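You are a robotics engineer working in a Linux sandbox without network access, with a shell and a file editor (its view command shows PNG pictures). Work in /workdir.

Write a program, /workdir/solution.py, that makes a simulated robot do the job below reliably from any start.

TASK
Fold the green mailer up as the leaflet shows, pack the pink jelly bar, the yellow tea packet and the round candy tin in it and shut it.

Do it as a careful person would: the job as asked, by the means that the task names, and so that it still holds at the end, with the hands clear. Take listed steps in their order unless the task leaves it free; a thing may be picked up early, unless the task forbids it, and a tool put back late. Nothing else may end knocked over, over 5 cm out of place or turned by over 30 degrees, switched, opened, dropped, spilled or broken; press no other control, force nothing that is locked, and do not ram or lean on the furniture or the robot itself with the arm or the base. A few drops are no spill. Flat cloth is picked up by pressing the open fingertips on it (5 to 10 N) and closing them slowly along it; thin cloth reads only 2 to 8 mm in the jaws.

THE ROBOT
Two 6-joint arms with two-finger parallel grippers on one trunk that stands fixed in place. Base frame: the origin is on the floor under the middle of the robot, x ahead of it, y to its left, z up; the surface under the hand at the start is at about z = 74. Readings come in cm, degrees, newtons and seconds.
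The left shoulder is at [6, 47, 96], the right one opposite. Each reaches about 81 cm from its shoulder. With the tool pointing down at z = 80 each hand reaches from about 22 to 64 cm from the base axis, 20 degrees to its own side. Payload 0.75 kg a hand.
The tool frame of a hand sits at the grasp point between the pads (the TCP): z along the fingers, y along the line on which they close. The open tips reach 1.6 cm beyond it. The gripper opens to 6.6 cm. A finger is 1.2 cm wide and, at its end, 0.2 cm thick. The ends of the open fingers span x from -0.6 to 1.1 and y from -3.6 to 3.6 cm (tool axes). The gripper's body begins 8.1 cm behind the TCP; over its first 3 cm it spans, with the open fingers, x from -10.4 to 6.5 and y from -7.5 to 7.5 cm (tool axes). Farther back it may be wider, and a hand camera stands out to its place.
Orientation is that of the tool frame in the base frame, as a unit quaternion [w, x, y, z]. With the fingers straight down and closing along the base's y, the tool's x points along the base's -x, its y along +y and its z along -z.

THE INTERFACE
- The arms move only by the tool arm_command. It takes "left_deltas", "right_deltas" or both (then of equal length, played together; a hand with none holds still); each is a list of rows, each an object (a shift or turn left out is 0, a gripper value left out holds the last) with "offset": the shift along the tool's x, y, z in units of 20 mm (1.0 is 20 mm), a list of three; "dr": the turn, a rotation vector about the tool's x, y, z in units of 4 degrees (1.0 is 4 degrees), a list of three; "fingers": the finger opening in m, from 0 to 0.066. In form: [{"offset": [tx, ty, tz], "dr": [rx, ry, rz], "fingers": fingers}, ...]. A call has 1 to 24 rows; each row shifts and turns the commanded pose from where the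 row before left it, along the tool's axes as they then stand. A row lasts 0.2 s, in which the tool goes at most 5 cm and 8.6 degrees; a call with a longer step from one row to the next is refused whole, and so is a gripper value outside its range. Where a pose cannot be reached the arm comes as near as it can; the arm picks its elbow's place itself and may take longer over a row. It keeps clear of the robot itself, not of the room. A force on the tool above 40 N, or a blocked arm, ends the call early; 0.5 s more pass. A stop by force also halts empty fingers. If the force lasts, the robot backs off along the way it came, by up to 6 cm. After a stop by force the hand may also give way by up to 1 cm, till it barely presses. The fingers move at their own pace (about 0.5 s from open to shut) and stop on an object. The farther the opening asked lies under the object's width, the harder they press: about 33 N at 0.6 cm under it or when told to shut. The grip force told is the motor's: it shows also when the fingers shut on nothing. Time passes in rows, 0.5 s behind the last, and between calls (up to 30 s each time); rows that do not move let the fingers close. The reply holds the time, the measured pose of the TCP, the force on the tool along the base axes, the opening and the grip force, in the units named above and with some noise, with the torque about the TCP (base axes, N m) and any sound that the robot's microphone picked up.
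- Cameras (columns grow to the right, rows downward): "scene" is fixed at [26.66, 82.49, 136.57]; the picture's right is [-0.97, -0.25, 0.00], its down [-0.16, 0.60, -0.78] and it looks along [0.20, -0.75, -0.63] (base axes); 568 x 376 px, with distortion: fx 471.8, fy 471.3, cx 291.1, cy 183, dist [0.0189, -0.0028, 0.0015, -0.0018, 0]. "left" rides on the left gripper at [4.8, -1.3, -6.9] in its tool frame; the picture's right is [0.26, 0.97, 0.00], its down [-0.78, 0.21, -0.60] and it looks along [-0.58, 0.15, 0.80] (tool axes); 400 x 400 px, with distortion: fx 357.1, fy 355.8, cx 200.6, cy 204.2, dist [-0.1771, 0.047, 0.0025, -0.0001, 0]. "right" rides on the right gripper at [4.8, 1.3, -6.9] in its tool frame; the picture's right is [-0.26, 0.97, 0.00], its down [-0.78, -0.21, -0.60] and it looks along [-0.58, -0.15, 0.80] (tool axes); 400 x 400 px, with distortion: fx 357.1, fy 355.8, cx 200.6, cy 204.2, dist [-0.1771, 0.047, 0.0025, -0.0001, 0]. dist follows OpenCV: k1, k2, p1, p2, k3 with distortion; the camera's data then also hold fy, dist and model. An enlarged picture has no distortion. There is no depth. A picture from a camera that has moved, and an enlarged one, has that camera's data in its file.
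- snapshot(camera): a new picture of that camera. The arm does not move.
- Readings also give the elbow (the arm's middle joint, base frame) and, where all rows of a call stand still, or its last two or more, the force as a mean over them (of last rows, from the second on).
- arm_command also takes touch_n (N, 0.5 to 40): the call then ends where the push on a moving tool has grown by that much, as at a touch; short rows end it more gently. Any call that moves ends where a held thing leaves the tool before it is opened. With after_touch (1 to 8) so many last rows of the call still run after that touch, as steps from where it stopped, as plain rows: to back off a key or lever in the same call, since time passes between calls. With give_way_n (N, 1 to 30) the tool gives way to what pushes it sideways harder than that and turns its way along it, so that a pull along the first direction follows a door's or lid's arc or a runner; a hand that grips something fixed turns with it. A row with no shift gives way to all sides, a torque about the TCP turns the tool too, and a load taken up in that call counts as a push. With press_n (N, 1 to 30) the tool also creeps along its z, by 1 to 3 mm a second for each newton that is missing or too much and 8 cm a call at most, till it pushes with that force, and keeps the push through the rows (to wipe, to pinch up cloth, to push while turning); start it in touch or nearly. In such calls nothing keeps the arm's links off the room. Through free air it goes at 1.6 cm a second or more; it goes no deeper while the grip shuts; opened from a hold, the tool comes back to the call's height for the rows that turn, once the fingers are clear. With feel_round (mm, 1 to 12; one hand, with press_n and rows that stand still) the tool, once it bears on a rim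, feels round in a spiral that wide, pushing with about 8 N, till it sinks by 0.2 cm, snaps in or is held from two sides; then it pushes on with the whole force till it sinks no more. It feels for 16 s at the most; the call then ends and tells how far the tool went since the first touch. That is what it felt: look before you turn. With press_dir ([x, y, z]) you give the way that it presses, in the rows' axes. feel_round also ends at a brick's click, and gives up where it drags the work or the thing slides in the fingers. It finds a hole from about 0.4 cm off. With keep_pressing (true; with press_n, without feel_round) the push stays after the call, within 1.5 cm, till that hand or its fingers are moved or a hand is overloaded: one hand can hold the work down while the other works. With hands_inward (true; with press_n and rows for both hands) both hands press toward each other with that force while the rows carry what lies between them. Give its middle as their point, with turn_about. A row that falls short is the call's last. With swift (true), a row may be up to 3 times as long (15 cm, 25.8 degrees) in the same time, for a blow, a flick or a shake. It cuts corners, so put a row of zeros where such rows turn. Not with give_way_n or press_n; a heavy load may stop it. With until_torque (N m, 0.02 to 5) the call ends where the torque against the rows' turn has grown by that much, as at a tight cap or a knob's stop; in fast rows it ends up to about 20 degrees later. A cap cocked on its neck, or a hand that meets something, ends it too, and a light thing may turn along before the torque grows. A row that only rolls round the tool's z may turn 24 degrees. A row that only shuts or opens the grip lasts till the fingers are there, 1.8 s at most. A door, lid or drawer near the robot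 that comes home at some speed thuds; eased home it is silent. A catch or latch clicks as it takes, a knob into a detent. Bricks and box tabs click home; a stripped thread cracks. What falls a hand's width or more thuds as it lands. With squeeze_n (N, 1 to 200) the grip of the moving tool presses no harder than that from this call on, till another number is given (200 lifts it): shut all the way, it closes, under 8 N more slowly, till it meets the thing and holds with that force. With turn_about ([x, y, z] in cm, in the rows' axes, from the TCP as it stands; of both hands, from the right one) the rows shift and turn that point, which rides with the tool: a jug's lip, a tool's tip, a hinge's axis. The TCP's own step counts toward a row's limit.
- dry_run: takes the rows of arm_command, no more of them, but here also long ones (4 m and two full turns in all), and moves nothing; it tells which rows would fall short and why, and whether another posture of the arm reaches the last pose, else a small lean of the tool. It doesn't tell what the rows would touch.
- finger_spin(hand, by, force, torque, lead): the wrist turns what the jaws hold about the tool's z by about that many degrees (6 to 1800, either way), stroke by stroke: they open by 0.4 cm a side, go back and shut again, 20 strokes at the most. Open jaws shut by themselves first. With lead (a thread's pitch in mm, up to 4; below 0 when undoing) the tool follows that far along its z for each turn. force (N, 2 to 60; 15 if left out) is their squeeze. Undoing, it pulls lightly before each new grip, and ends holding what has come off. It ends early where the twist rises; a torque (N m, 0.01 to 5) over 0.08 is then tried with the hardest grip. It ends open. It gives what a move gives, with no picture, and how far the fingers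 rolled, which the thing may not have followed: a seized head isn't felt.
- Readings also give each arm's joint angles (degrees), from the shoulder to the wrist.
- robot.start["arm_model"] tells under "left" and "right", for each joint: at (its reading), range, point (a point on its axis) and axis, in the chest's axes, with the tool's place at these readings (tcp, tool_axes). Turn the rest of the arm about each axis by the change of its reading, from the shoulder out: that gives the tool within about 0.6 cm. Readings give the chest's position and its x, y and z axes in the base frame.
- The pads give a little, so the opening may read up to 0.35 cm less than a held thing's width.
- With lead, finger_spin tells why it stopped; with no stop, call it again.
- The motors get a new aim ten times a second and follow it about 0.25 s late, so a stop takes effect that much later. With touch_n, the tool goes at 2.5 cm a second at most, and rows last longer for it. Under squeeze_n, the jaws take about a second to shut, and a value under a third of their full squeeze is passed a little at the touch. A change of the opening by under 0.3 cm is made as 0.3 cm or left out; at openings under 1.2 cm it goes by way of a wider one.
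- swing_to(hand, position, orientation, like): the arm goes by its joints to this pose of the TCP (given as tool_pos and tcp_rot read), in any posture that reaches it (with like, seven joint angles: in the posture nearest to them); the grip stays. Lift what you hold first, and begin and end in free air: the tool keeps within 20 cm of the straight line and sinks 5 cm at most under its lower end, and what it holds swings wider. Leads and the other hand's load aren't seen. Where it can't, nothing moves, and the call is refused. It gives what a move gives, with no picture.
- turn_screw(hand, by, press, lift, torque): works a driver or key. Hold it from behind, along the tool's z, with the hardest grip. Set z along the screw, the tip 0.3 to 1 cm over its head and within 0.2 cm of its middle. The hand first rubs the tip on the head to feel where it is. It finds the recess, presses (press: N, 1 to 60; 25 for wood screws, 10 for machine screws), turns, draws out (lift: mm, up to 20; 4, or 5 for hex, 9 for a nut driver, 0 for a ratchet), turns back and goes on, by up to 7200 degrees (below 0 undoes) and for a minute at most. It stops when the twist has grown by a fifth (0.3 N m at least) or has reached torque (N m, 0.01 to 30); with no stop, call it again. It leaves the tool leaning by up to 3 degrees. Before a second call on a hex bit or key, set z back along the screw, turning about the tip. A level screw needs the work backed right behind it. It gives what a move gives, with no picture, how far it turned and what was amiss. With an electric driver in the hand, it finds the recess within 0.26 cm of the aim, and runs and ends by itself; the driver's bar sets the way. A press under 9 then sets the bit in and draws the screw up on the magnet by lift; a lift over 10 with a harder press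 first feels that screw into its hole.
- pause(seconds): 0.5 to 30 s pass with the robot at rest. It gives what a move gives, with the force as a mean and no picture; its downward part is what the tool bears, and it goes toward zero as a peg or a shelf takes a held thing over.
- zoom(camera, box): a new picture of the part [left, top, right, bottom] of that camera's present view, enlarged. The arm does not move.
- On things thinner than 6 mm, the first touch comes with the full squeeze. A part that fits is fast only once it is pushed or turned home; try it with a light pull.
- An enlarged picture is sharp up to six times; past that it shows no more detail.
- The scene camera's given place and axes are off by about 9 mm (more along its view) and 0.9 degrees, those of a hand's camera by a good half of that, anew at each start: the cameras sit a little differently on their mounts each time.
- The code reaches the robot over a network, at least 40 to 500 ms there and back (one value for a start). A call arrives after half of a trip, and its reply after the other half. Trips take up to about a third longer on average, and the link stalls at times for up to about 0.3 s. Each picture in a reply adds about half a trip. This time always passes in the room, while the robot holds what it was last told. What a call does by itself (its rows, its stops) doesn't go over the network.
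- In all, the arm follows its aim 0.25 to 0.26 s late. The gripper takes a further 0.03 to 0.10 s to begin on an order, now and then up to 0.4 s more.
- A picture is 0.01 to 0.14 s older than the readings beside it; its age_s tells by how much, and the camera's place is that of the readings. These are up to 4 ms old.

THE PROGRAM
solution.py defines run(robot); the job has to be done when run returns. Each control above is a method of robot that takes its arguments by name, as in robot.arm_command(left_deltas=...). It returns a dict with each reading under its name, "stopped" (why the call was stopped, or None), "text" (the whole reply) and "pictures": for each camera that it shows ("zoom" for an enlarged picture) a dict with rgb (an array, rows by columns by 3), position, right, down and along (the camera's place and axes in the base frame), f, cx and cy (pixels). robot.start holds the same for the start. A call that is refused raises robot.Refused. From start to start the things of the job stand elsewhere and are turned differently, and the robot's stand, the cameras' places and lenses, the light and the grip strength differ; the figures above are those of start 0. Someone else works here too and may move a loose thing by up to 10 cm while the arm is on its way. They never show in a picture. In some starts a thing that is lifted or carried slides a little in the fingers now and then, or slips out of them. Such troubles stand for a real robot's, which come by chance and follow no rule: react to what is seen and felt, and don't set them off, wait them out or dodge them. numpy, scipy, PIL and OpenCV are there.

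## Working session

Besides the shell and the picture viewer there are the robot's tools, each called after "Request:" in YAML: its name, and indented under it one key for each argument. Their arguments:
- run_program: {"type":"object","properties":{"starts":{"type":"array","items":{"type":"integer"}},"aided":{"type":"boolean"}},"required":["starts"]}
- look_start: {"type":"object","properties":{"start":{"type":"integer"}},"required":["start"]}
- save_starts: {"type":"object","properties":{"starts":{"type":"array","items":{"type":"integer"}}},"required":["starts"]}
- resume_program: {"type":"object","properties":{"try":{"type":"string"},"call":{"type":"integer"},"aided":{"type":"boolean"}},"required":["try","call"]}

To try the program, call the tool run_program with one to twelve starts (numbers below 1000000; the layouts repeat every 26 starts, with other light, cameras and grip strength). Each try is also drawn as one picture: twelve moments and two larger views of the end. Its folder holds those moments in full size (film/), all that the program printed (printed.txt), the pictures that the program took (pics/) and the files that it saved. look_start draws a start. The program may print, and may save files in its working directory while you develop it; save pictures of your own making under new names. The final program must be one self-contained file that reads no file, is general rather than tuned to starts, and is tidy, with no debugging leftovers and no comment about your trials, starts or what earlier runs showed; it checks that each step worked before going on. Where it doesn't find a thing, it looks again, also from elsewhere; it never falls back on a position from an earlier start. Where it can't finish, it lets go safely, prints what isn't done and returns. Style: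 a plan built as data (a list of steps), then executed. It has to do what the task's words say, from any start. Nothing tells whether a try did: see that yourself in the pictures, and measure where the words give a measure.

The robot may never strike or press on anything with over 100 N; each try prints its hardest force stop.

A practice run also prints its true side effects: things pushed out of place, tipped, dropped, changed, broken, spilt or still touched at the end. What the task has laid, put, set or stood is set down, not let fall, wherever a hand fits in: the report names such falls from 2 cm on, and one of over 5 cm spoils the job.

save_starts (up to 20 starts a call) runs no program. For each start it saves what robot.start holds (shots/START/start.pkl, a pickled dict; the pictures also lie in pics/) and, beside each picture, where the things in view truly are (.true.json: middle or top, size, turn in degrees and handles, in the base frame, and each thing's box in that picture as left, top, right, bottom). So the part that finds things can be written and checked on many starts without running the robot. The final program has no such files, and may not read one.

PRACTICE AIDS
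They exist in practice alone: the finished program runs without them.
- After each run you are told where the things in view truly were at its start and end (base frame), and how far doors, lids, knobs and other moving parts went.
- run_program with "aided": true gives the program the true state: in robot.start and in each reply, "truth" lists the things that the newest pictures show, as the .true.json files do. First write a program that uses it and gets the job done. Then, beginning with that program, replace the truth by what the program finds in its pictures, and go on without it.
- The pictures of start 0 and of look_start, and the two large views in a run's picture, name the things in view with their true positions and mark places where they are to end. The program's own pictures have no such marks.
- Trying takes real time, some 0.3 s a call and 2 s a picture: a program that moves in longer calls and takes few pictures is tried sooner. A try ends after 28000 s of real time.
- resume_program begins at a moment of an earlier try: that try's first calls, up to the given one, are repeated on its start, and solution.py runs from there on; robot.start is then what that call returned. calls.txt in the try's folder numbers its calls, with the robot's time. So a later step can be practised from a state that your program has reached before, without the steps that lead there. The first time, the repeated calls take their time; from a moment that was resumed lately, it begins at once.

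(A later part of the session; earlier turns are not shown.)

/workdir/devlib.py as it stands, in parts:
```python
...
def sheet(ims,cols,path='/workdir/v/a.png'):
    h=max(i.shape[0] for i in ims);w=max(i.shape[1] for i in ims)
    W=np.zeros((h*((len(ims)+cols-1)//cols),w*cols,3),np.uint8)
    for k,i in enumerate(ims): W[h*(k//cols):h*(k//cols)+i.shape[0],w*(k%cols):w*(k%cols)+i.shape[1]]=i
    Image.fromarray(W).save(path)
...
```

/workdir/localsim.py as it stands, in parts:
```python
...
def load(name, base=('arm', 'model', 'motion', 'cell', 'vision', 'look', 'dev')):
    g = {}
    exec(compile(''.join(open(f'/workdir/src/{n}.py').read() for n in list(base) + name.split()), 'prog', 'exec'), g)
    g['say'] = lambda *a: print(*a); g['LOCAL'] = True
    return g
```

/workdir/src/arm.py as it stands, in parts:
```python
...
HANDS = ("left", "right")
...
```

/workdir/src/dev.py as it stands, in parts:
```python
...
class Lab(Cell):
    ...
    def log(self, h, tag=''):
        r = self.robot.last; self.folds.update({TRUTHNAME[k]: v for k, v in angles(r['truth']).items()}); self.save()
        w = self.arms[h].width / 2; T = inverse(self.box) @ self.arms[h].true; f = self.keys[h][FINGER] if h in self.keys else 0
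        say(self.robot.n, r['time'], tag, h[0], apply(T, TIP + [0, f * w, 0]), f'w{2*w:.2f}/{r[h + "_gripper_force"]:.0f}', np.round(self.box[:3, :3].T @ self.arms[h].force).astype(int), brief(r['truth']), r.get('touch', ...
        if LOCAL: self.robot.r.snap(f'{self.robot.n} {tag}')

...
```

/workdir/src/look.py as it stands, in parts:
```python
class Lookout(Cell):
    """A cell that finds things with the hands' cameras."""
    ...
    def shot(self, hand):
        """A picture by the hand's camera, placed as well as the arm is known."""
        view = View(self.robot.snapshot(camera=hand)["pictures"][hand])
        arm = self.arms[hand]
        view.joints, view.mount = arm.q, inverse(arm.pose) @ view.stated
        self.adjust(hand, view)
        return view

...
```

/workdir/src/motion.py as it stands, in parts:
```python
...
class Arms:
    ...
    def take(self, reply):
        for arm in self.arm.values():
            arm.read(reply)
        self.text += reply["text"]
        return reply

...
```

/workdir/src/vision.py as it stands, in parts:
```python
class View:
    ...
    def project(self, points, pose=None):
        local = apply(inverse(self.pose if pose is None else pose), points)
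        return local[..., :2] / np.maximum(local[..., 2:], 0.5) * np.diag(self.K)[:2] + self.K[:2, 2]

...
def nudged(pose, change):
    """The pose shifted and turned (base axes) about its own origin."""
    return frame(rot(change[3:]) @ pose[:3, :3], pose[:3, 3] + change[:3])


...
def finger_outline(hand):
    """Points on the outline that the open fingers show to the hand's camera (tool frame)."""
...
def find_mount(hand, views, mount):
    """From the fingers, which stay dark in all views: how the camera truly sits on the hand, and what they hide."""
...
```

Request:
run_program:
  starts: [0,1,3,7,14,17,25]
  aided: true

```text
start 0: the program ran to its end; ended at 239 s after 105 calls; force stops 0; side effects: none; picture: runs/059_start0/film.png
truly, at the start (base frame, cm): green mailer middle [44.8, 21.1, 74.1], turned -78.0 degrees; pink jelly bar middle [45.3, -14.3, 75.8], turned -87.0 degrees; green mailer inside top [45.2, 21.1, 74.3], turned -78.0 degrees; yellow tea packet middle [52.9, -13.9, 75.8], turned -87.0 degrees; round candy tin middle [36.9, -14.7, 75.8], turned -87.0 degrees; green mailer front wall middle [37.0, 19.3, 74.1], turned to -0.0 degrees (shut 90.0, open 0.0); green mailer left front ear middle [34.9, 29.3, 74.1], turned to -0.0 degrees (shut 90.0, open 0.0); green mailer left outer wall middle [42.4, 32.0, 74.1], turned to -0.0 degrees (shut 90.0, open 0.0); green mailer left wall top middle [41.7, 35.2, 74.1], turned to -0.0 degrees (shut 90.0, open 0.0); preserves board middle [44.7, -14.3, 74.4], turned -87.0 degrees; green mailer left inner wall middle [41.0, 38.3, 74.1], turned to -0.0 degrees (shut 90.0, open 0.0); green mailer back wall middle [52.7, 22.8, 74.1], turned to -0.0 degrees (shut 90.0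, open 0.0); green mailer left back ear middle [50.3, 32.8, 74.1], turned to 0.0 degrees (shut 90.0, open 0.0); green mailer right front ear middle [39.3, 9.3, 74.1], turned to -0.0 degrees (shut 90.0, open 0.0); green mailer right outer wall middle [47.2, 10.1, 74.1], turned to -0.0 degrees (shut 90.0, open 0.0); green mailer right wall top middle [47.9, 6.9, 74.1], turned to -0.0 degrees (shut 90.0, open 0.0)
truly, at the end (base frame, cm): green mailer middle [44.8, 21.1, 74.2], turned -77.0 degrees; pink jelly bar middle [45.3, -14.3, 75.8], turned -87.0 degrees; green mailer inside top [45.2, 21.2, 74.3], turned -77.0 degrees; yellow tea packet middle [52.9, -13.9, 75.8], turned -87.0 degrees; round candy tin middle [36.9, -14.7, 75.8], turned -87.0 degrees; green mailer right front ear middle [39.4, 9.4, 74.2], turned to -0.2 degrees (shut 90.0, open 0.0); green mailer right outer wall middle [47.3, 10.2, 74.2], turned to 0.0 degrees (shut 90.0, open 0.0); green mailer right wall top middle [48.0, 7.0, 74.2], turned to 0.0 degrees (shut 90.0, open 0.0); green mailer right inner wall middle [48.7, 3.9, 74.2], turned to 0.0 degrees (shut 90.0, open 0.0); green mailer front wall middle [37.0, 19.4, 74.2], turned to -0.4 degrees (shut 90.0, open 0.0); green mailer right back ear middle [54.8, 12.9, 74.2], turned to 0.0 degrees (shut 90.0, open 0.0); green mailer back wall middle [52.7, 22.9, 74.2], turned to 0.1 degrees (shut 90.0, open 0.0); preserves board middle [44.7, -14.3, 74.4], turned -87.0 degrees; green mailer left front ear middle [34.9, 29.4, 74.2], turned to 0.0 degrees (shut 90.0, open 0.0); green mailer left outer wall middle [42.4, 32.1, 74.2], turned to 0.0 degrees (shut 90.0, open 0.0); green mailer right lid wing middle [62.5, 15.6, 74.2], turned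 to -0.0 degrees (shut 90.0, open 0.0)
truly, parts that move: green mailer front wall turns from 90 (shut) to 0 (open) degrees: -0 at the start, -0.4 to -0 on the way, -0.4 at the end; green mailer left front ear turns from 90 (shut) to 0 (open) degrees: -0 at the start, -0 to -0 on the way, 0 at the end; green mailer left outer wall turns from 90 (shut) to 0 (open) degrees: -0 at the start, -0 to -0 on the way, 0 at the end; green mailer left wall top turns from 90 (shut) to 0 (open) degrees: -0 at the start, -0 to -0 on the way, -0 at the end; green mailer left inner wall turns from 90 (shut) to 0 (open) degrees: -0 at the start, -0 to -0 on the way, -0 at the end; green mailer back wall turns from 90 (shut) to 0 (open) degrees: -0 at the start, -0 to 0.1 on the way, 0.1 at the end; green mailer left back ear turns from 90 (shut) to 0 (open) degrees: 0 at the start, 0 to 0 on the way, 0 at the end; green mailer right front ear turns from 90 (shut) to 0 (open) degrees: -0 at the start, -0.6 to -0 on the way, -0.2 at the end

start 1: the program ran to its end; ended at 207 s after 97 calls; force stops 0; side effects: none; picture: runs/059_start1/film.png
truly, at the start (base frame, cm): green mailer middle [32.7, 6.1, 74.1], turned -99.0 degrees; pink jelly bar middle [41.6, -24.5, 75.8], turned -90.0 degrees; green mailer inside top [33.1, 6.1, 74.3], turned -99.0 degrees; yellow tea packet middle [49.2, -24.5, 75.8], turned -90.0 degrees; round candy tin middle [33.2, -24.5, 75.8], turned -90.0 degrees; preserves board middle [41.0, -24.5, 74.4], turned -90.0 degrees; green mailer front wall middle [24.8, 7.5, 74.1], turned to -0.0 degrees (shut 90.0, open 0.0); green mailer right front ear middle [23.2, -2.7, 74.1], turned to -0.0 degrees (shut 90.0, open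 0.0); green mailer right outer wall middle [30.8, -5.0, 74.1], turned to -0.0 degrees (shut 90.0, open 0.0); green mailer back wall middle [40.6, 4.8, 74.1], turned to -0.0 degrees (shut 90.0, open 0.0); green mailer right wall top middle [30.3, -8.1, 74.1], turned to -0.0 degrees (shut 90.0, open 0.0); green mailer right back ear middle [38.8, -5.2, 74.1], turned to 0.0 degrees (shut 90.0, open 0.0); green mailer left front ear middle [26.6, 17.5, 74.1], turned to -0.0 degrees (shut 90.0, open 0.0); green mailer left outer wall middle [34.5, 17.2, 74.1], turned to -0.0 degrees (shut 90.0, open 0.0); green mailer right inner wall middle [29.8, -11.2, 74.1], turned to -0.0 degrees (shut 90.0, open 0.0); green mailer left back ear middle [42.2, 15.0, 74.1], turned to 0.0 degrees (shut 90.0, open 0.0)
truly, at the end (base frame, cm): green mailer middle [32.5, 5.9, 74.2], turned -99.0 degrees; pink jelly bar middle [41.6, -24.5, 75.8], turned -90.0 degrees; green mailer inside top [32.9, 5.8, 74.3], turned -99.0 degrees; yellow tea packet middle [49.2, -24.5, 75.8], turned -90.0 degrees; round candy tin middle [33.2, -24.5, 75.8], turned -90.0 degrees; green mailer back wall middle [40.5, 4.6, 74.2], turned to 0.0 degrees (shut 90.0, open 0.0); green mailer left back ear middle [41.9, 14.7, 74.2], turned to 0.0 degrees (shut 90.0, open 0.0); green mailer lid middle [48.3, 3.3, 74.2], turned to -0.0 degrees (shut 90.0, open 0.0); green mailer right back ear middle [38.7, -5.5, 74.2], turned to 0.0 degrees (shut 90.0, open 0.0); green mailer left outer wall middle [34.3, 17.0, 74.2], turned to 0.8 degrees (shut 90.0, open 0.0); green mailer left lid wing middle [49.8, 12.5, 74.2], turned to 0.0 degrees (shut 90.0, open 0.0); green mailer right outer wall middle [30.7, -5.3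, 74.2], turned to 0.0 degrees (shut 90.0, open 0.0); green mailer front wall middle [24.6, 7.1, 74.2], turned to 0.0 degrees (shut 90.0, open 0.0); green mailer left wall top middle [34.8, 20.2, 74.2], turned to 0.3 degrees (shut 90.0, open 0.0); green mailer right lid wing middle [46.8, -5.9, 74.2], turned to 0.0 degrees (shut 90.0, open 0.0); green mailer left front ear middle [26.3, 17.2, 74.2], turned to 0.0 degrees (shut 90.0, open 0.0)
truly, parts that move: green mailer front wall turns from 90 (shut) to 0 (open) degrees: -0 at the start, -0 to -0 on the way, 0 at the end; green mailer right front ear turns from 90 (shut) to 0 (open) degrees: -0 at the start, -0 to -0 on the way, 0 at the end; green mailer right outer wall turns from 90 (shut) to 0 (open) degrees: -0 at the start, -0 to -0 on the way, 0 at the end; green mailer back wall turns from 90 (shut) to 0 (open) degrees: -0 at the start, -0 to -0 on the way, 0 at the end; green mailer right wall top turns from 90 (shut) to 0 (open) degrees: -0 at the start, -0 to -0 on the way, -0 at the end; green mailer right back ear turns from 90 (shut) to 0 (open) degrees: 0 at the start, 0 to 0 on the way, 0 at the end; green mailer left front ear turns from 90 (shut) to 0 (open) degrees: -0 at the start, -0 to -0 on the way, 0 at the end; green mailer left outer wall turns from 90 (shut) to 0 (open) degrees: -0 at the start, -0 to 0.8 on the way, 0.8 at the end

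start 3: the program ran to its end; ended at 239 s after 104 calls; force stops 0; side effects: none; picture: runs/059_start3/film.png
truly, at the start (base frame, cm): green mailer middle [37.0, 21.5, 74.1], turned -79.0 degrees; pink jelly bar middle [49.7, -9.5, 75.8], turned 112.0 degrees; green mailer inside top [37.4, 21.6, 74.3], turned -79.0 degrees; yellow tea packet middle [42.7, -12.3, 75.8], turned 112.0 degrees; round candy tin middle [57.5, -6.3, 75.8], turned 112.0 degrees; green mailer right inner wall middle [40.3, 4.2, 74.1], turned to -0.0 degrees (shut 90.0, open 0.0); preserves board middle [50.3, -9.2, 74.4], turned 112.0 degrees; green mailer front wall middle [29.1, 20.0, 74.1], turned to -0.0 degrees (shut 90.0, open 0.0); green mailer right front ear middle [31.2, 10.0, 74.1], turned to -0.0 degrees (shut 90.0, open 0.0); green mailer right wall top middle [39.7, 7.3, 74.1], turned to -0.0 degrees (shut 90.0, open 0.0); green mailer right outer wall middle [39.1, 10.5, 74.1], turned to -0.0 degrees (shut 90.0, open 0.0); green mailer left front ear middle [27.3, 30.1, 74.1], turned to -0.0 degrees (shut 90.0, open 0.0); green mailer back wall middle [44.9, 23.0, 74.1], turned to -0.0 degrees (shut 90.0, open 0.0); green mailer right back ear middle [46.7, 12.9, 74.1], turned to 0.0 degrees (shut 90.0, open 0.0); green mailer left outer wall middle [34.9, 32.6, 74.1], turned to -0.0 degrees (shut 90.0, open 0.0); green mailer left wall top middle [34.3, 35.7, 74.1], turned to -0.0 degrees (shut 90.0, open 0.0)
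truly, at the end (base frame, cm): green mailer middle [36.8, 21.2, 74.2], turned -79.0 degrees; pink jelly bar middle [49.7, -9.5, 75.8], turned 112.0 degrees; green mailer inside top [37.2, 21.2, 74.3], turned -79.0 degrees; yellow tea packet middle [42.7, -12.3, 75.8], turned 112.0 degrees; round candy tin middle [57.5, -6.3, 75.8], turned 112.0 degrees; green mailer right wall top middle [39.5, 6.9, 74.2], turned to -0.1 degrees (shut 90.0, open 0.0); green mailer right inner wall middle [40.1, 3.8, 74.2], turned to 0.2 degrees (shut 90.0, open 0.0); green mailer right outer wall middle [38.9, 10.1, 74.2], turned to 0.0 degrees (shut 90.0, open 0.0); green mailer right front ear middle [30.9, 9.6, 74.2], turned to 0.1 degrees (shut 90.0, open 0.0); green mailer right back ear middle [46.5, 12.6, 74.2], turned to 0.1 degrees (shut 90.0, open 0.0); green mailer front wall middle [28.9, 19.7, 74.2], turned to 0.0 degrees (shut 90.0, open 0.0); green mailer back wall middle [44.7, 22.7, 74.2], turned to -0.0 degrees (shut 90.0, open 0.0); green mailer right lid wing middle [54.2, 15.0, 74.2], turned to 0.1 degrees (shut 90.0, open 0.0); preserves board middle [50.3, -9.2, 74.4], turned 112.0 degrees; green mailer lid middle [52.5, 24.1, 74.2], turned to 0.0 degrees (shut 90.0, open 0.0); green mailer left front ear middle [27.1, 29.7, 74.2], turned to 0.0 degrees (shut 90.0, open 0.0)
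truly, parts that move: green mailer right inner wall turns from 90 (shut) to 0 (open) degrees: -0 at the start, -0 to 0.2 on the way, 0.2 at the end; green mailer front wall turns from 90 (shut) to 0 (open) degrees: -0 at the start, -0 to -0 on the way, 0 at the end; green mailer right front ear turns from 90 (shut) to 0 (open) degrees: -0 at the start, -0 to 0.1 on the way, 0.1 at the end; green mailer right wall top turns from 90 (shut) to 0 (open) degrees: -0 at the start, -0.1 to -0 on the way, -0.1 at the end; green mailer right outer wall turns from 90 (shut) to 0 (open) degrees: -0 at the start, -0.1 to -0 on the way, 0 at the end; green mailer left front ear turns from 90 (shut) to 0 (open) degrees: -0 at the start, -0 to -0 on the way, 0 at the end; green mailer back wall turns from 90 (shut) to 0 (open) degrees: -0 at the start, -0 to -0 on the way, -0 at the end; green mailer right back ear turns from 90 (shut) to 0 (open) degrees: 0 at the start, 0 to 0.1 on the way, 0.1 at the end

start 7: the program ran to its end; ended at 216 s after 103 calls; force stops 0; side effects: none; picture: runs/059_start7/film.png
truly, at the start (base frame, cm): green mailer middle [38.7, 10.1, 74.1], turned -57.0 degrees; pink jelly bar middle [43.5, -21.8, 75.8], turned 93.0 degrees; green mailer inside top [39.1, 10.3, 74.3], turned -57.0 degrees; yellow tea packet middle [35.9, -22.2, 75.8], turned 93.0 degrees; round candy tin middle [51.8, -21.4, 75.8], turned 93.0 degrees; preserves board middle [44.1, -21.8, 74.4], turned 93.0 degrees; green mailer front wall middle [32.0, 5.7, 74.1], turned to -0.0 degrees (shut 90.0, open 0.0); green mailer left front ear middle [26.5, 14.4, 74.1], turned to -0.0 degrees (shut 90.0, open 0.0); green mailer left outer wall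 middle [32.6, 19.5, 74.1], turned to -0.0 degrees (shut 90.0, open 0.0); green mailer left wall top middle [30.9, 22.3, 74.1], turned to -0.0 degrees (shut 90.0, open 0.0); green mailer back wall middle [45.5, 14.5, 74.1], turned to -0.0 degrees (shut 90.0, open 0.0); green mailer left back ear middle [39.8, 23.0, 74.1], turned to 0.0 degrees (shut 90.0, open 0.0); green mailer right front ear middle [37.7, -2.8, 74.1], turned to -0.0 degrees (shut 90.0, open 0.0); green mailer left inner wall middle [29.1, 24.9, 74.1], turned to -0.0 degrees (shut 90.0, open 0.0); green mailer right outer wall middle [44.9, 0.7, 74.1], turned to -0.0 degrees (shut 90.0, open 0.0); green mailer right inner wall middle [48.3, -4.7, 74.1], turned to -0.0 degrees (shut 90.0, open 0.0)
truly, at the end (base frame, cm): green mailer middle [28.2, 20.4, 74.2], turned -110.0 degrees; pink jelly bar middle [43.5, -21.8, 75.8], turned 93.0 degrees; green mailer inside top [28.5, 20.2, 74.3], turned -110.0 degrees; yellow tea packet middle [35.9, -22.2, 75.8], turned 93.0 degrees; round candy tin middle [51.8, -21.4, 75.8], turned 93.0 degrees; green mailer right lid wing middle [39.9, 6.1, 74.5], turned to -1.5 degrees (shut 90.0, open 0.0); green mailer right back ear middle [32.0, 8.0, 74.2], turned to 0.1 degrees (shut 90.0, open 0.0); green mailer lid middle [43.1, 14.8, 74.6], turned to 4.8 degrees (shut 90.0, open 0.0); green mailer back wall middle [35.7, 17.6, 74.2], turned to -0.2 degrees (shut 90.0, open 0.0); green mailer tuck flap middle [50.1, 12.2, 75.2], turned to 0.1 degrees (shut 90.0, open 0.0); green mailer right outer wall middle [24.2, 9.8, 74.2], turned to 0.0 degrees (shut 90.0, open 0.0); green mailer right wall top middle [23.1, 6.8, 74.2], turned to 0.6 degrees (shut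 90.0, open 0.0); green mailer right inner wall middle [22.0, 3.8, 74.2], turned to 0.6 degrees (shut 90.0, open 0.0); green mailer left lid wing middle [46.4, 23.5, 74.6], turned to 1.0 degrees (shut 90.0, open 0.0); green mailer left back ear middle [39.1, 27.2, 74.2], turned to 0.4 degrees (shut 90.0, open 0.0); green mailer right front ear middle [17.2, 13.5, 74.2], turned to 1.1 degrees (shut 90.0, open 0.0)
truly, parts that move: green mailer front wall turns from 90 (shut) to 0 (open) degrees: -0 at the start, -0 to 0.7 on the way, 0.7 at the end; green mailer left front ear turns from 90 (shut) to 0 (open) degrees: -0 at the start, -0 to -0 on the way, 0 at the end; green mailer left outer wall turns from 90 (shut) to 0 (open) degrees: -0 at the start, -0 to 0.3 on the way, 0.2 at the end; green mailer left wall top turns from 90 (shut) to 0 (open) degrees: -0 at the start, -0.2 to -0 on the way, -0.2 at the end; green mailer back wall turns from 90 (shut) to 0 (open) degrees: -0 at the start, -0.9 to -0 on the way, -0.2 at the end; green mailer left back ear turns from 90 (shut) to 0 (open) degrees: 0 at the start, 0 to 0.4 on the way, 0.4 at the end; green mailer right front ear turns from 90 (shut) to 0 (open) degrees: -0 at the start, -0 to 1.1 on the way, 1.1 at the end; green mailer left inner wall turns from 90 (shut) to 0 (open) degrees: -0 at the start, -0.1 to -0 on the way, -0.1 at the end

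start 14: the program ran to its end; ended at 216 s after 102 calls; force stops 0; side effects: none; picture: runs/059_start14/film.png
truly, at the start (base frame, cm): green mailer middle [36.7, 11.2, 74.1], turned -81.0 degrees; pink jelly bar middle [44.5, -26.6, 75.8], turned 71.0 degrees; green mailer inside top [37.1, 11.3, 74.3], turned -81.0 degrees; yellow tea packet middle [37.4, -24.0, 75.8], turned 71.0 degrees; round candy tin middle [52.5, -29.4, 75.8], turned 71.0 degrees; green mailer front wall middle [28.7, 9.9, 74.1], turned to -0.0 degrees (shut 90.0, open 0.0); green mailer right outer wall middle [38.5, 0.1, 74.1], turned to -0.0 degrees (shut 90.0, open 0.0); green mailer right front ear middle [30.5, -0.1, 74.1], turned to -0.0 degrees (shut 90.0, open 0.0); green mailer back wall middle [44.6, 12.5, 74.1], turned to -0.0 degrees (shut 90.0, open 0.0); green mailer right wall top middle [39.0, -3.1, 74.1], turned to -0.0 degrees (shut 90.0, open 0.0); green mailer right back ear middle [46.1, 2.4, 74.1], turned to 0.0 degrees (shut 90.0, open 0.0); green mailer left front ear middle [27.2, 20.1, 74.1], turned to -0.0 degrees (shut 90.0, open 0.0); green mailer left outer wall middle [34.8, 22.3, 74.1], turned to -0.0 degrees (shut 90.0, open 0.0); green mailer right inner wall middle [39.5, -6.2, 74.1], turned to -0.0 degrees (shut 90.0, open 0.0); green mailer left back ear middle [42.8, 22.6, 74.1], turned to 0.0 degrees (shut 90.0, open 0.0); green mailer left wall top middle [34.3, 25.5, 74.1], turned to -0.0 degrees (shut 90.0, open 0.0)
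truly, at the end (base frame, cm): green mailer middle [36.5, 11.1, 74.2], turned -81.0 degrees; pink jelly bar middle [44.5, -26.6, 75.8], turned 71.0 degrees; green mailer inside top [36.9, 11.2, 74.3], turned -81.0 degrees; yellow tea packet middle [37.4, -24.0, 75.8], turned 71.0 degrees; round candy tin middle [52.5, -29.4, 75.8], turned 71.0 degrees; green mailer right outer wall middle [38.4, 0.0, 74.2], turned to 0.0 degrees (shut 90.0, open 0.0); green mailer back wall middle [44.5, 12.4, 74.1], turned to 0.0 degrees (shut 90.0, open 0.0); green mailer right back ear middle [46.0, 2.3, 74.2], turned to 0.0 degrees (shut 90.0, open 0.0); green mailer right wall top middle [38.9, -3.2, 74.2], turned to -0.0 degrees (shut 90.0, open 0.0); green mailer front wall middle [28.6, 9.8, 74.2], turned to 0.0 degrees (shut 90.0, open 0.0); green mailer right front ear middle [30.4, -0.3, 74.2], turned to 0.0 degrees (shut 90.0, open 0.0); green mailer right inner wall middle [39.4, -6.3, 74.2], turned to -0.0 degrees (shut 90.0, open 0.0); green mailer right lid wing middle [53.8, 4.5, 74.2], turned to 0.1 degrees (shut 90.0, open 0.0); green mailer lid middle [52.3, 13.7, 74.2], turned to 0.1 degrees (shut 90.0, open 0.0); green mailer left outer wall middle [34.7, 22.2, 74.2], turned to 0.1 degrees (shut 90.0, open 0.0); green mailer left back ear middle [42.7, 22.5, 74.2], turned to 0.0 degrees (shut 90.0, open 0.0)
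truly, parts that move: green mailer front wall turns from 90 (shut) to 0 (open) degrees: -0 at the start, -0 to -0 on the way, 0 at the end; green mailer right outer wall turns from 90 (shut) to 0 (open) degrees: -0 at the start, -0 to -0 on the way, 0 at the end; green mailer right front ear turns from 90 (shut) to 0 (open) degrees: -0 at the start, -0 to -0 on the way, 0 at the end; green mailer back wall turns from 90 (shut) to 0 (open) degrees: -0 at the start, -0 to 0.1 on the way, 0 at the end; green mailer right wall top turns from 90 (shut) to 0 (open) degrees: -0 at the start, -0 to -0 on the way, -0 at the end; green mailer right back ear turns from 90 (shut) to 0 (open) degrees: 0 at the start, 0 to 0 on the way, 0 at the end; green mailer left front ear turns from 90 (shut) to 0 (open) degrees: -0 at the start, -0 to -0 on the way, 0 at the end; green mailer left outer wall turns from 90 (shut) to 0 (open) degrees: -0 at the start, -0 to 0.1 on the way, 0.1 at the end

start 17: the program ran to its end; ended at 213 s after 103 calls; force stops 0; side effects: none; picture: runs/059_start17/film.png
truly, at the start (base frame, cm): green mailer middle [32.2, 21.2, 74.1], turned -63.0 degrees; pink jelly bar middle [40.0, -9.1, 75.8], turned -85.0 degrees; green mailer inside top [32.6, 21.4, 74.3], turned -63.0 degrees; yellow tea packet middle [47.6, -8.5, 75.8], turned -85.0 degrees; round candy tin middle [31.6, -9.8, 75.8], turned -85.0 degrees; preserves board middle [39.4, -9.2, 74.4], turned -85.0 degrees; green mailer back wall middle [39.4, 24.8, 74.1], turned to -0.0 degrees (shut 90.0, open 0.0); green mailer right back ear middle [43.9, 15.6, 74.1], turned to 0.0 degrees (shut 90.0, open 0.0); green mailer right outer wall middle [37.3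, 11.1, 74.1], turned to -0.0 degrees (shut 90.0, open 0.0); green mailer right inner wall middle [40.2, 5.5, 74.1], turned to -0.0 degrees (shut 90.0, open 0.0); green mailer front wall middle [25.1, 17.6, 74.1], turned to -0.0 degrees (shut 90.0, open 0.0); green mailer right wall top middle [38.8, 8.3, 74.1], turned to -0.0 degrees (shut 90.0, open 0.0); green mailer lid middle [46.4, 28.4, 74.1], turned to -0.0 degrees (shut 90.0, open 0.0); green mailer right front ear middle [29.8, 8.5, 74.1], turned to -0.0 degrees (shut 90.0, open 0.0); green mailer left back ear middle [34.6, 33.9, 74.1], turned to 0.0 degrees (shut 90.0, open 0.0); green mailer left outer wall middle [27.1, 31.2, 74.1], turned to -0.0 degrees (shut 90.0, open 0.0)
truly, at the end (base frame, cm): green mailer middle [31.6, 29.9, 74.2], turned -103.0 degrees; pink jelly bar middle [40.0, -9.1, 75.8], turned -85.0 degrees; green mailer inside top [32.0, 29.8, 74.3], turned -103.0 degrees; yellow tea packet middle [47.6, -8.5, 75.8], turned -85.0 degrees; round candy tin middle [31.6, -9.8, 75.8], turned -85.0 degrees; green mailer right back ear middle [36.9, 18.1, 74.2], turned to 0.2 degrees (shut 90.0, open 0.0); green mailer right inner wall middle [27.5, 12.8, 74.2], turned to 0.5 degrees (shut 90.0, open 0.0); green mailer right lid wing middle [45.0, 17.2, 74.4], turned to 0.6 degrees (shut 90.0, open 0.0); green mailer right wall top middle [28.3, 15.8, 74.2], turned to -0.1 degrees (shut 90.0, open 0.0); green mailer right outer wall middle [29.0, 19.0, 74.2], turned to -0.3 degrees (shut 90.0, open 0.0); preserves board middle [39.4, -9.2, 74.4], turned -85.0 degrees; green mailer back wall middle [39.4, 28.1, 74.2], turned to -0.3 degrees (shut 90.0, open 0.0); green mailer lid middle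 [47.1, 26.3, 74.3], turned to 2.3 degrees (shut 90.0, open 0.0); green mailer right front ear middle [21.5, 21.8, 74.3], turned to 1.1 degrees (shut 90.0, open 0.0); green mailer left front ear middle [26.2, 41.7, 74.3], turned to 0.8 degrees (shut 90.0, open 0.0); green mailer tuck flap middle [54.4, 24.5, 74.6], turned to 0.0 degrees (shut 90.0, open 0.0)
truly, parts that move: green mailer back wall turns from 90 (shut) to 0 (open) degrees: -0 at the start, -0.3 to -0 on the way, -0.3 at the end; green mailer right back ear turns from 90 (shut) to 0 (open) degrees: 0 at the start, 0 to 0.2 on the way, 0.2 at the end; green mailer right outer wall turns from 90 (shut) to 0 (open) degrees: -0 at the start, -0.4 to 0.7 on the way, -0.3 at the end; green mailer right inner wall turns from 90 (shut) to 0 (open) degrees: -0 at the start, -0 to 0.5 on the way, 0.5 at the end; green mailer front wall turns from 90 (shut) to 0 (open) degrees: -0 at the start, -0 to 1.2 on the way, 1.2 at the end; green mailer right wall top turns from 90 (shut) to 0 (open) degrees: -0 at the start, -0.1 to 0.3 on the way, -0.1 at the end; green mailer lid turns from 90 (shut) to 0 (open) degrees: -0 at the start, -1.7 to 2.3 on the way, 2.3 at the end; green mailer right front ear turns from 90 (shut) to 0 (open) degrees: -0 at the start, -0 to 1.1 on the way, 1.1 at the end

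start 25: the program ran to its end; ended at 205 s after 104 calls; force stops 0; side effects: none; picture: runs/059_start25/film.png
truly, at the start (base frame, cm): green mailer middle [42.3, 19.7, 74.1], turned -95.0 degrees; pink jelly bar middle [52.1, -11.4, 75.8], turned -74.0 degrees; green mailer inside top [42.7, 19.6, 74.3], turned -95.0 degrees; yellow tea packet middle [59.4, -9.4, 75.8], turned -74.0 degrees; round candy tin middle [44.0, -13.7, 75.8], turned -74.0 degrees; green mailer right inner wall middle [40.7, 2.1, 74.1], turned to -0.0 degrees (shut 90.0, open 0.0); preserves board middle [51.5, -11.6, 74.4], turned -74.0 degrees; green mailer right front ear middle [33.5, 10.2, 74.1], turned to -0.0 degrees (shut 90.0, open 0.0); green mailer right wall top middle [41.0, 5.2, 74.1], turned to -0.0 degrees (shut 90.0, open 0.0); green mailer front wall middle [34.3, 20.4, 74.1], turned to -0.0 degrees (shut 90.0, open 0.0); green mailer right outer wall middle [41.3, 8.4, 74.1], turned to -0.0 degrees (shut 90.0, open 0.0); green mailer right back ear middle [49.2, 8.7, 74.1], turned to 0.0 degrees (shut 90.0, open 0.0); green mailer left front ear middle [35.4, 30.6, 74.1], turned to -0.0 degrees (shut 90.0, open 0.0); green mailer back wall middle [50.4, 18.9, 74.1], turned to -0.0 degrees (shut 90.0, open 0.0); green mailer left outer wall middle [43.4, 30.9, 74.1], turned to -0.0 degrees (shut 90.0, open 0.0); green mailer right lid wing middle [57.4, 8.9, 74.1], turned to 0.0 degrees (shut 90.0, open 0.0)
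truly, at the end (base frame, cm): green mailer middle [38.3, 20.1, 74.2], turned -124.0 degrees; pink jelly bar middle [52.1, -11.4, 75.8], turned -74.0 degrees; green mailer inside top [38.6, 19.8, 74.3], turned -124.0 degrees; yellow tea packet middle [59.4, -9.4, 75.8], turned -74.0 degrees; round candy tin middle [44.0, -13.7, 75.8], turned -74.0 degrees; green mailer right back ear middle [39.2, 7.2, 74.2], turned to -0.0 degrees (shut 90.0, open 0.0); green mailer right outer wall middle [32.1, 10.7, 74.2], turned to 0.0 degrees (shut 90.0, open 0.0); green mailer right wall top middle [30.3, 8.0, 74.2], turned to 0.7 degrees (shut 90.0, open 0.0); green mailer right lid wing middle [46.5, 3.5, 74.2], turned to 1.1 degrees (shut 90.0, open 0.0); green mailer right inner wall middle [28.6, 5.4, 74.2], turned to 0.6 degrees (shut 90.0, open 0.0); green mailer back wall middle [45.0, 15.6, 74.2], turned to 0.0 degrees (shut 90.0, open 0.0); green mailer lid middle [51.6, 11.3, 74.2], turned to -0.0 degrees (shut 90.0, open 0.0); green mailer right front ear middle [26.1, 15.9, 74.2], turned to 1.1 degrees (shut 90.0, open 0.0); green mailer front wall middle [31.6, 24.5, 74.2], turned to 0.1 degrees (shut 90.0, open 0.0); green mailer tuck flap middle [57.9, 7.1, 74.2], turned to 0.3 degrees (shut 90.0, open 0.0); green mailer left back ear middle [50.5, 24.2, 74.2], turned to 0.0 degrees (shut 90.0, open 0.0)
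truly, parts that move: green mailer right inner wall turns from 90 (shut) to 0 (open) degrees: -0 at the start, -0 to 0.6 on the way, 0.6 at the end; green mailer right front ear turns from 90 (shut) to 0 (open) degrees: -0 at the start, -0 to 1.1 on the way, 1.1 at the end; green mailer right wall top turns from 90 (shut) to 0 (open) degrees: -0 at the start, -0 to 0.7 on the way, 0.7 at the end; green mailer front wall turns from 90 (shut) to 0 (open) degrees: -0 at the start, -0 to 0.1 on the way, 0.1 at the end; green mailer right outer wall turns from 90 (shut) to 0 (open) degrees: -0 at the start, -0.2 to 0.2 on the way, 0 at the end; green mailer right back ear turns from 90 (shut) to 0 (open) degrees: 0 at the start, -0.1 to 1.3 on the way, -0 at the end; green mailer left front ear turns from 90 (shut) to 0 (open) degrees: -0 at the start, -0 to -0 on the way, 0 at the end; green mailer back wall turns from 90 (shut) to 0 (open) degrees: -0 at the start, -0.3 to 0.5 on the way, 0 at the end
```

```bash
cd /workdir; for d in runs/059*; do echo $d; cat $d/log.txt | sed 's/  */ /g; s/\[ /[/g; s/^touch \(.\)[a-z]* \[[^]]*\] \([0-9.]*\) \(\[[^]]*\]\).*/T\1 \2 \3/' | cut -c1-170 | tr '\n' ';' ; echo; done
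```

```text
runs/059_start0
views [12, 12] sights 20 [0.6 1.5 1. 1. 0.5 1.5 1.9 1.6 2.1 0.6 0.8 0.4 0.7 0.5 0.4 1.1 0.7 1.1 0.8 1.8] 112.6 76.57080245018005;place [44.88 20.71 12.08] miss [0. -0.33] -0.4349723901405109;left [0.82 -0.03 -0.32 -3.55 0.07 -1.79] [0.21 0.02 -0.18] [-0.15 -0.21 -0.03];right [1.5 -0.34 0.37 -4.42 -0.66 -5.13] [0.91 -0.27 -0.2 ] [0.46 -0.04 -0.01];Tl 0.3 [0.68 -0.09 -0.2 -0.23];Tl 0.3 [0.63 -0.02 -0.04 -0.08];Tl 0.3 [0.71 0.02 -0.07 -0.12];Tr 0.0 [0.74 -0.08 -0.28 -0.44];Tr 0.0 [0.68 0.1 0.04 0.03];Tr 0.0 [0.53 0.47 0.41 0.38];end 238.5 150.1405918598175;
runs/059_start1
views [12, 12] sights 22 [0.8 1. 0.8 0.4 1.3 1.3 1.4 1.2 0.7 1.9 1.2 1.3 0.8 0.4 0.6 1.4 2.9 1.2 1.2 1.7 2.4 0.7] 105.5 71.49875283241272;place [32.74 6.44 -9.46] miss [-0.02 0.35] -0.45792936945515933;left [0.01 0.49 -0.74 0.74 1.46 -1.64] [0.01 0.19 -0.32] [0.07 0.11 -0.05];right [-1.53 0.08 -0.4 5.06 0.37 2.42] [0.2 0.03 0.28] [-0.42 0.04 0.16];Tl 0.3 [0.79 -0.03 -0.31 -0.34];Tl 0.0 [0.74 -0.07 -0.13 -0.16];Tl 0.0 [0.78 -0.03 -0.16 -0.17];Tr 0.3 [0.76 0.05 -0.44 -0.42];right the right hand does not reach;Tr 0.3 [];Tr 0.3 [0.27 -0.04 -0.34 -0.35];end 206.8 128.8795726299286;
runs/059_start14
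views [12, 12] sights 24 [2.1 0.8 2.5 1.5 1.4 0.5 1. 2. 0.6 1.3 1.3 1.7 1.5 0.8 1.8 1. 1. 0.9 1.5 1.3 1.3 1.9 1.5 1.1] 103.2 71.22731757164001;place [37.25 11.41 9.64] miss [0.61 0.06] 0.3215986095115513;left [-0.51 0.65 -0.77 1.53 -0.74 -3.1 ] [-0.69 0.18 2.03] [0.29 -0.41 -0.17];right [0.57 0.33 -0.48 -0.23 -2.68 2.05] [-0.51 0.41 0.35] [-0.16 -0.32 -0.01];right (43, -21) the right hand does not reach;Tl 0.3 [0.66 -0.05 -0.39 -0.4 ];Tl 0.0 [0.64 -0.01 -0.2 -0.23];Tl 0.3 [0.68 -0. -0.26 -0.31];Tr 0.0 [0.67 0.14 -0.32 -0.29];Tr 0.3 [0.74 0.01 -0.4 -0.41];Tr 0.3 [0.74 0.12 -0.29 -0.27];end 215.8 133.9853711128235;
runs/059_start17
views [12, 12] sights 24 [1. 2.3 1.8 0.6 1.4 2.1 2. 1.3 1.4 0.5 1.5 0.7 1.2 1.1 0.8 1.3 0.5 1.3 0.5 1.9 3.2 0.7 0.9 3. ] 98.2 71.98951649665833;place [32.51 20.83 26.62] miss [0.11 -0.47] -0.3867009846550732;left [0.53 0.32 -0.37 -3.16 -0.94 0.46] [-0.18 0.14 0.51] [0.92 -0.1 -0.42];right [-0.08 1.43 -0.93 -0.39 0.28 -1.19] [0.09 0.19 1.3 ] [0.16 -0.14 -0.46];Tl 0.3 [0.67 0.01 -0.35 -0.39];Tl 0.3 [0.77 0.07 -0.19 -0.32];Tl 0.3 [0.62 -0.05 -0.26 -0.28];Tr 0.0 [0.64 -0.28 -0.75 -0.76];Tr 0.3 [0.69 -0.33 -0.97 -0.98];Tr 0.3 [0.63 -0.2 -1.18 -1.17];end 212.7 139.94413900375366;
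runs/059_start25
views [12, 12] sights 24 [0.8 1.7 0.9 0.9 1.3 1.2 0.9 1.8 1.4 0.6 1.5 0.5 1.4 0.6 1.6 1.6 0.9 1.1 2. 1.4 1.2 1.1 1. 2.3] 93.8 66.9874107837677;place [42.64 19.27 -5.98] miss [0.37 -0.33] -0.49593180144856575;left [-1.15 0.19 -0.47 1. -1.34 0.46] [-0.07 0.45 0.15] [-0.12 -0.34 -0.08];right [-0.56 -0.23 0.32 0.2 0.13 -1.49] [-0.89 -0.15 1.57] [0.18 -0.06 -0.19];Tl 0.3 [0.69 -0.01 -0.18 -0.22];Tl 0.3 [0.6 -0.01 -0.03 -0.16];Tl 0.3 [0.8 0.04 -0.08 -0.09];Tr 0.0 [0.63 -0.02 -0.24 -0.36];Tr 0.3 [0.62 -0. -0.15 -0.16];Tr 0.3 [0.76 0.17 -0.1 -0.09];end 205.4 133.8929295539856;
runs/059_start3
views [11, 12] sights 23 [2.2 2. 2.8 0.8 0.7 1.3 1.7 0.6 1. 1.3 1.8 1.1 0.5 0.8 0.5 0.5 0.9 1. 1. 1.5 1.5 0.8 1.6] 110.9 75.16089081764221;place [37.25 21.68 10.22] miss [0.23 0.15] -0.5402790974911795;left [-0.97 0.49 -0.01 1.97 -1.43 -0.66] [-0.05 0.18 0.14] [0.07 -0.3 -0.17];right [-0.06 -0.09 -0.22 -0.3 0.42 -2.87] [0.9 0.42 0.15] [-0.57 0.06 -0.18];Tl 0.3 [0.58 -0.06 -0.55 -0.62];Tl 0.3 [0.62 0.01 -0.46 -0.52];Tl 0.3 [0.68 0.05 -0.44 -0.52];Tr 0.0 [0.58 0.18 0.06 -0.05];Tr 0.3 [0.59 0.25 0.14 0.1 ];Tr 0.3 [0.57 0.23 0.19 0.15];end 239.0 151.22190141677856;
runs/059_start7
views [12, 12] sights 24 [1.7 2.2 1.4 0.8 1.8 1.2 1.1 1. 2.4 1.8 1.4 1.4 4. 4.3 4.2 2.4 4.5 2.2 3.5 1.9 3.1 5.1 5.4 7.3] 99.4 70.06519794464111;place [38.74 9.84 32.41] miss [-0.14 -0.22] -0.5833133264522496;left [-0.44 0.24 0.06 -0.38 -1.57 -3.71] [0.71 -0.41 -0.5 ] [-0.45 -0.18 -0.56];right [-1.03 2.06 -1.99 3.19 1.97 1.02] [0.25 0.86 -0.73] [-0.03 -0.47 -0.18];Tl 0.3 [0.67 -0.09 -0.33 -0.36];Tl 0.3 [0.71 -0.09 -0.32 -0.42];Tl 0.3 [0.71 -0. -0.29 -0.34];Tr 0.0 [0.69 0.07 -1.14 -1.31];Tr 0.3 [0.52 -0.03 -1.41 -1.72];Tr 0.3 [0.59 -0.04 -1.28 -1.56];end 216.4 138.71162867546082;
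```

```bash
cd /workdir
cat > rep.py <<'EOF'
from devlib import *
def shots(run):
    out=[]
    with open(glob.glob(f'/workdir/runs/{run}/shots.pkl')[0],'rb') as f:
        while True:
            try: out.append(pickle.load(f))
            except EOFError: return out
class Fake:
    Refused=Exception
    def __init__(s,run): s.start=pickle.load(open(glob.glob(f'/workdir/runs/{run}/start.pkl')[0],'rb'))
    def snapshot(s,camera): return s.r
def replay(c,e):
    n,cam,r=e; c.robot.r=r; c.arms.take(r); return c.shot(cam)
RUNS=['058_start6']+[f'059_start{s}' for s in (0,1,3,7,14,17,25)]
EOF
cat > t_c5.py <<'EOF'
from rep import *
ims=[]
for run in RUNS:
    c=Lookout(Fake(run)); S=shots(run)
    for h in HANDS:
        V=[replay(c,e) for e in S if e[1]==h][:12]
        m,mask=find_mount(h,V,V[0].mount)
        bright=np.sort([v.rgb.max(axis=2) for v in V],axis=0)[-2]
        im=np.dstack([bright]*3).copy()
        cs=cv2.findContours(cv2.erode(mask.astype(np.uint8),np.ones((9,9))),cv2.RETR_LIST,cv2.CHAIN_APPROX_NONE)[0]; cv2.drawContours(im,cs,-1,(0,255,0),1)
        for p in V[0].project(finger_outline(h),nudged(V[0].mount,m)): cv2.circle(im,tuple(np.round(p).astype(int)),2,(255,0,0),-1)
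        cv2.putText(im,run[4:]+h[0],(5,130),0,0.7,(255,255,0),2)
        ims.append(im[100:]); print(run,h,m[:3],np.degrees(m[3:]))
sheet(ims,4)
EOF
python t_c5.py
```

```text
058_start6 left [-0.  0.  0.] [0. 0. 0.]
058_start6 right [-1.01 -0.02  0.58] [0.03 0.04 0.  ]
059_start0 left [ 0.1   0.02 -0.  ] [ 0.02 -0.    0.01]
059_start0 right [ 0.86 -0.36 -0.49] [0.1  0.1  0.16]
059_start1 left [ 0.02  0.11 -0.39] [ 0.1  -0.12  0.05]
059_start1 right [ 0.34  0.19 -0.09] [ 0.   -0.04  0.  ]
059_start3 left [ 0.23 -0.07 -0.46] [ 0.03 -0.05  0.02]
059_start3 right [ 0.96  0.42 -0.26] [-0.39  0.04 -0.12]
059_start7 left [ 1.32 -0.92 -1.92] [-0.22  0.04 -0.07]
059_start7 right [ 0.87  1.68 -2.45] [ 0.07  0.04 -0.86]
059_start14 left [-0.36  0.12  0.79] [-0.12  0.   -0.13]
059_start14 right [-0.47  0.38  0.09] [0.   0.02 0.  ]
059_start17 left [-0.15 -0.08  0.44] [ 0.31  0.19 -0.23]
059_start17 right [ 0.48 -0.16  0.08] [ 0.01  0.02 -0.01]
059_start25 left [-0.12  0.39 -0.03] [-0.22 -0.11 -0.02]
059_start25 right [-0.82 -0.18  1.21] [ 0.39 -0.1  -0.13]
```

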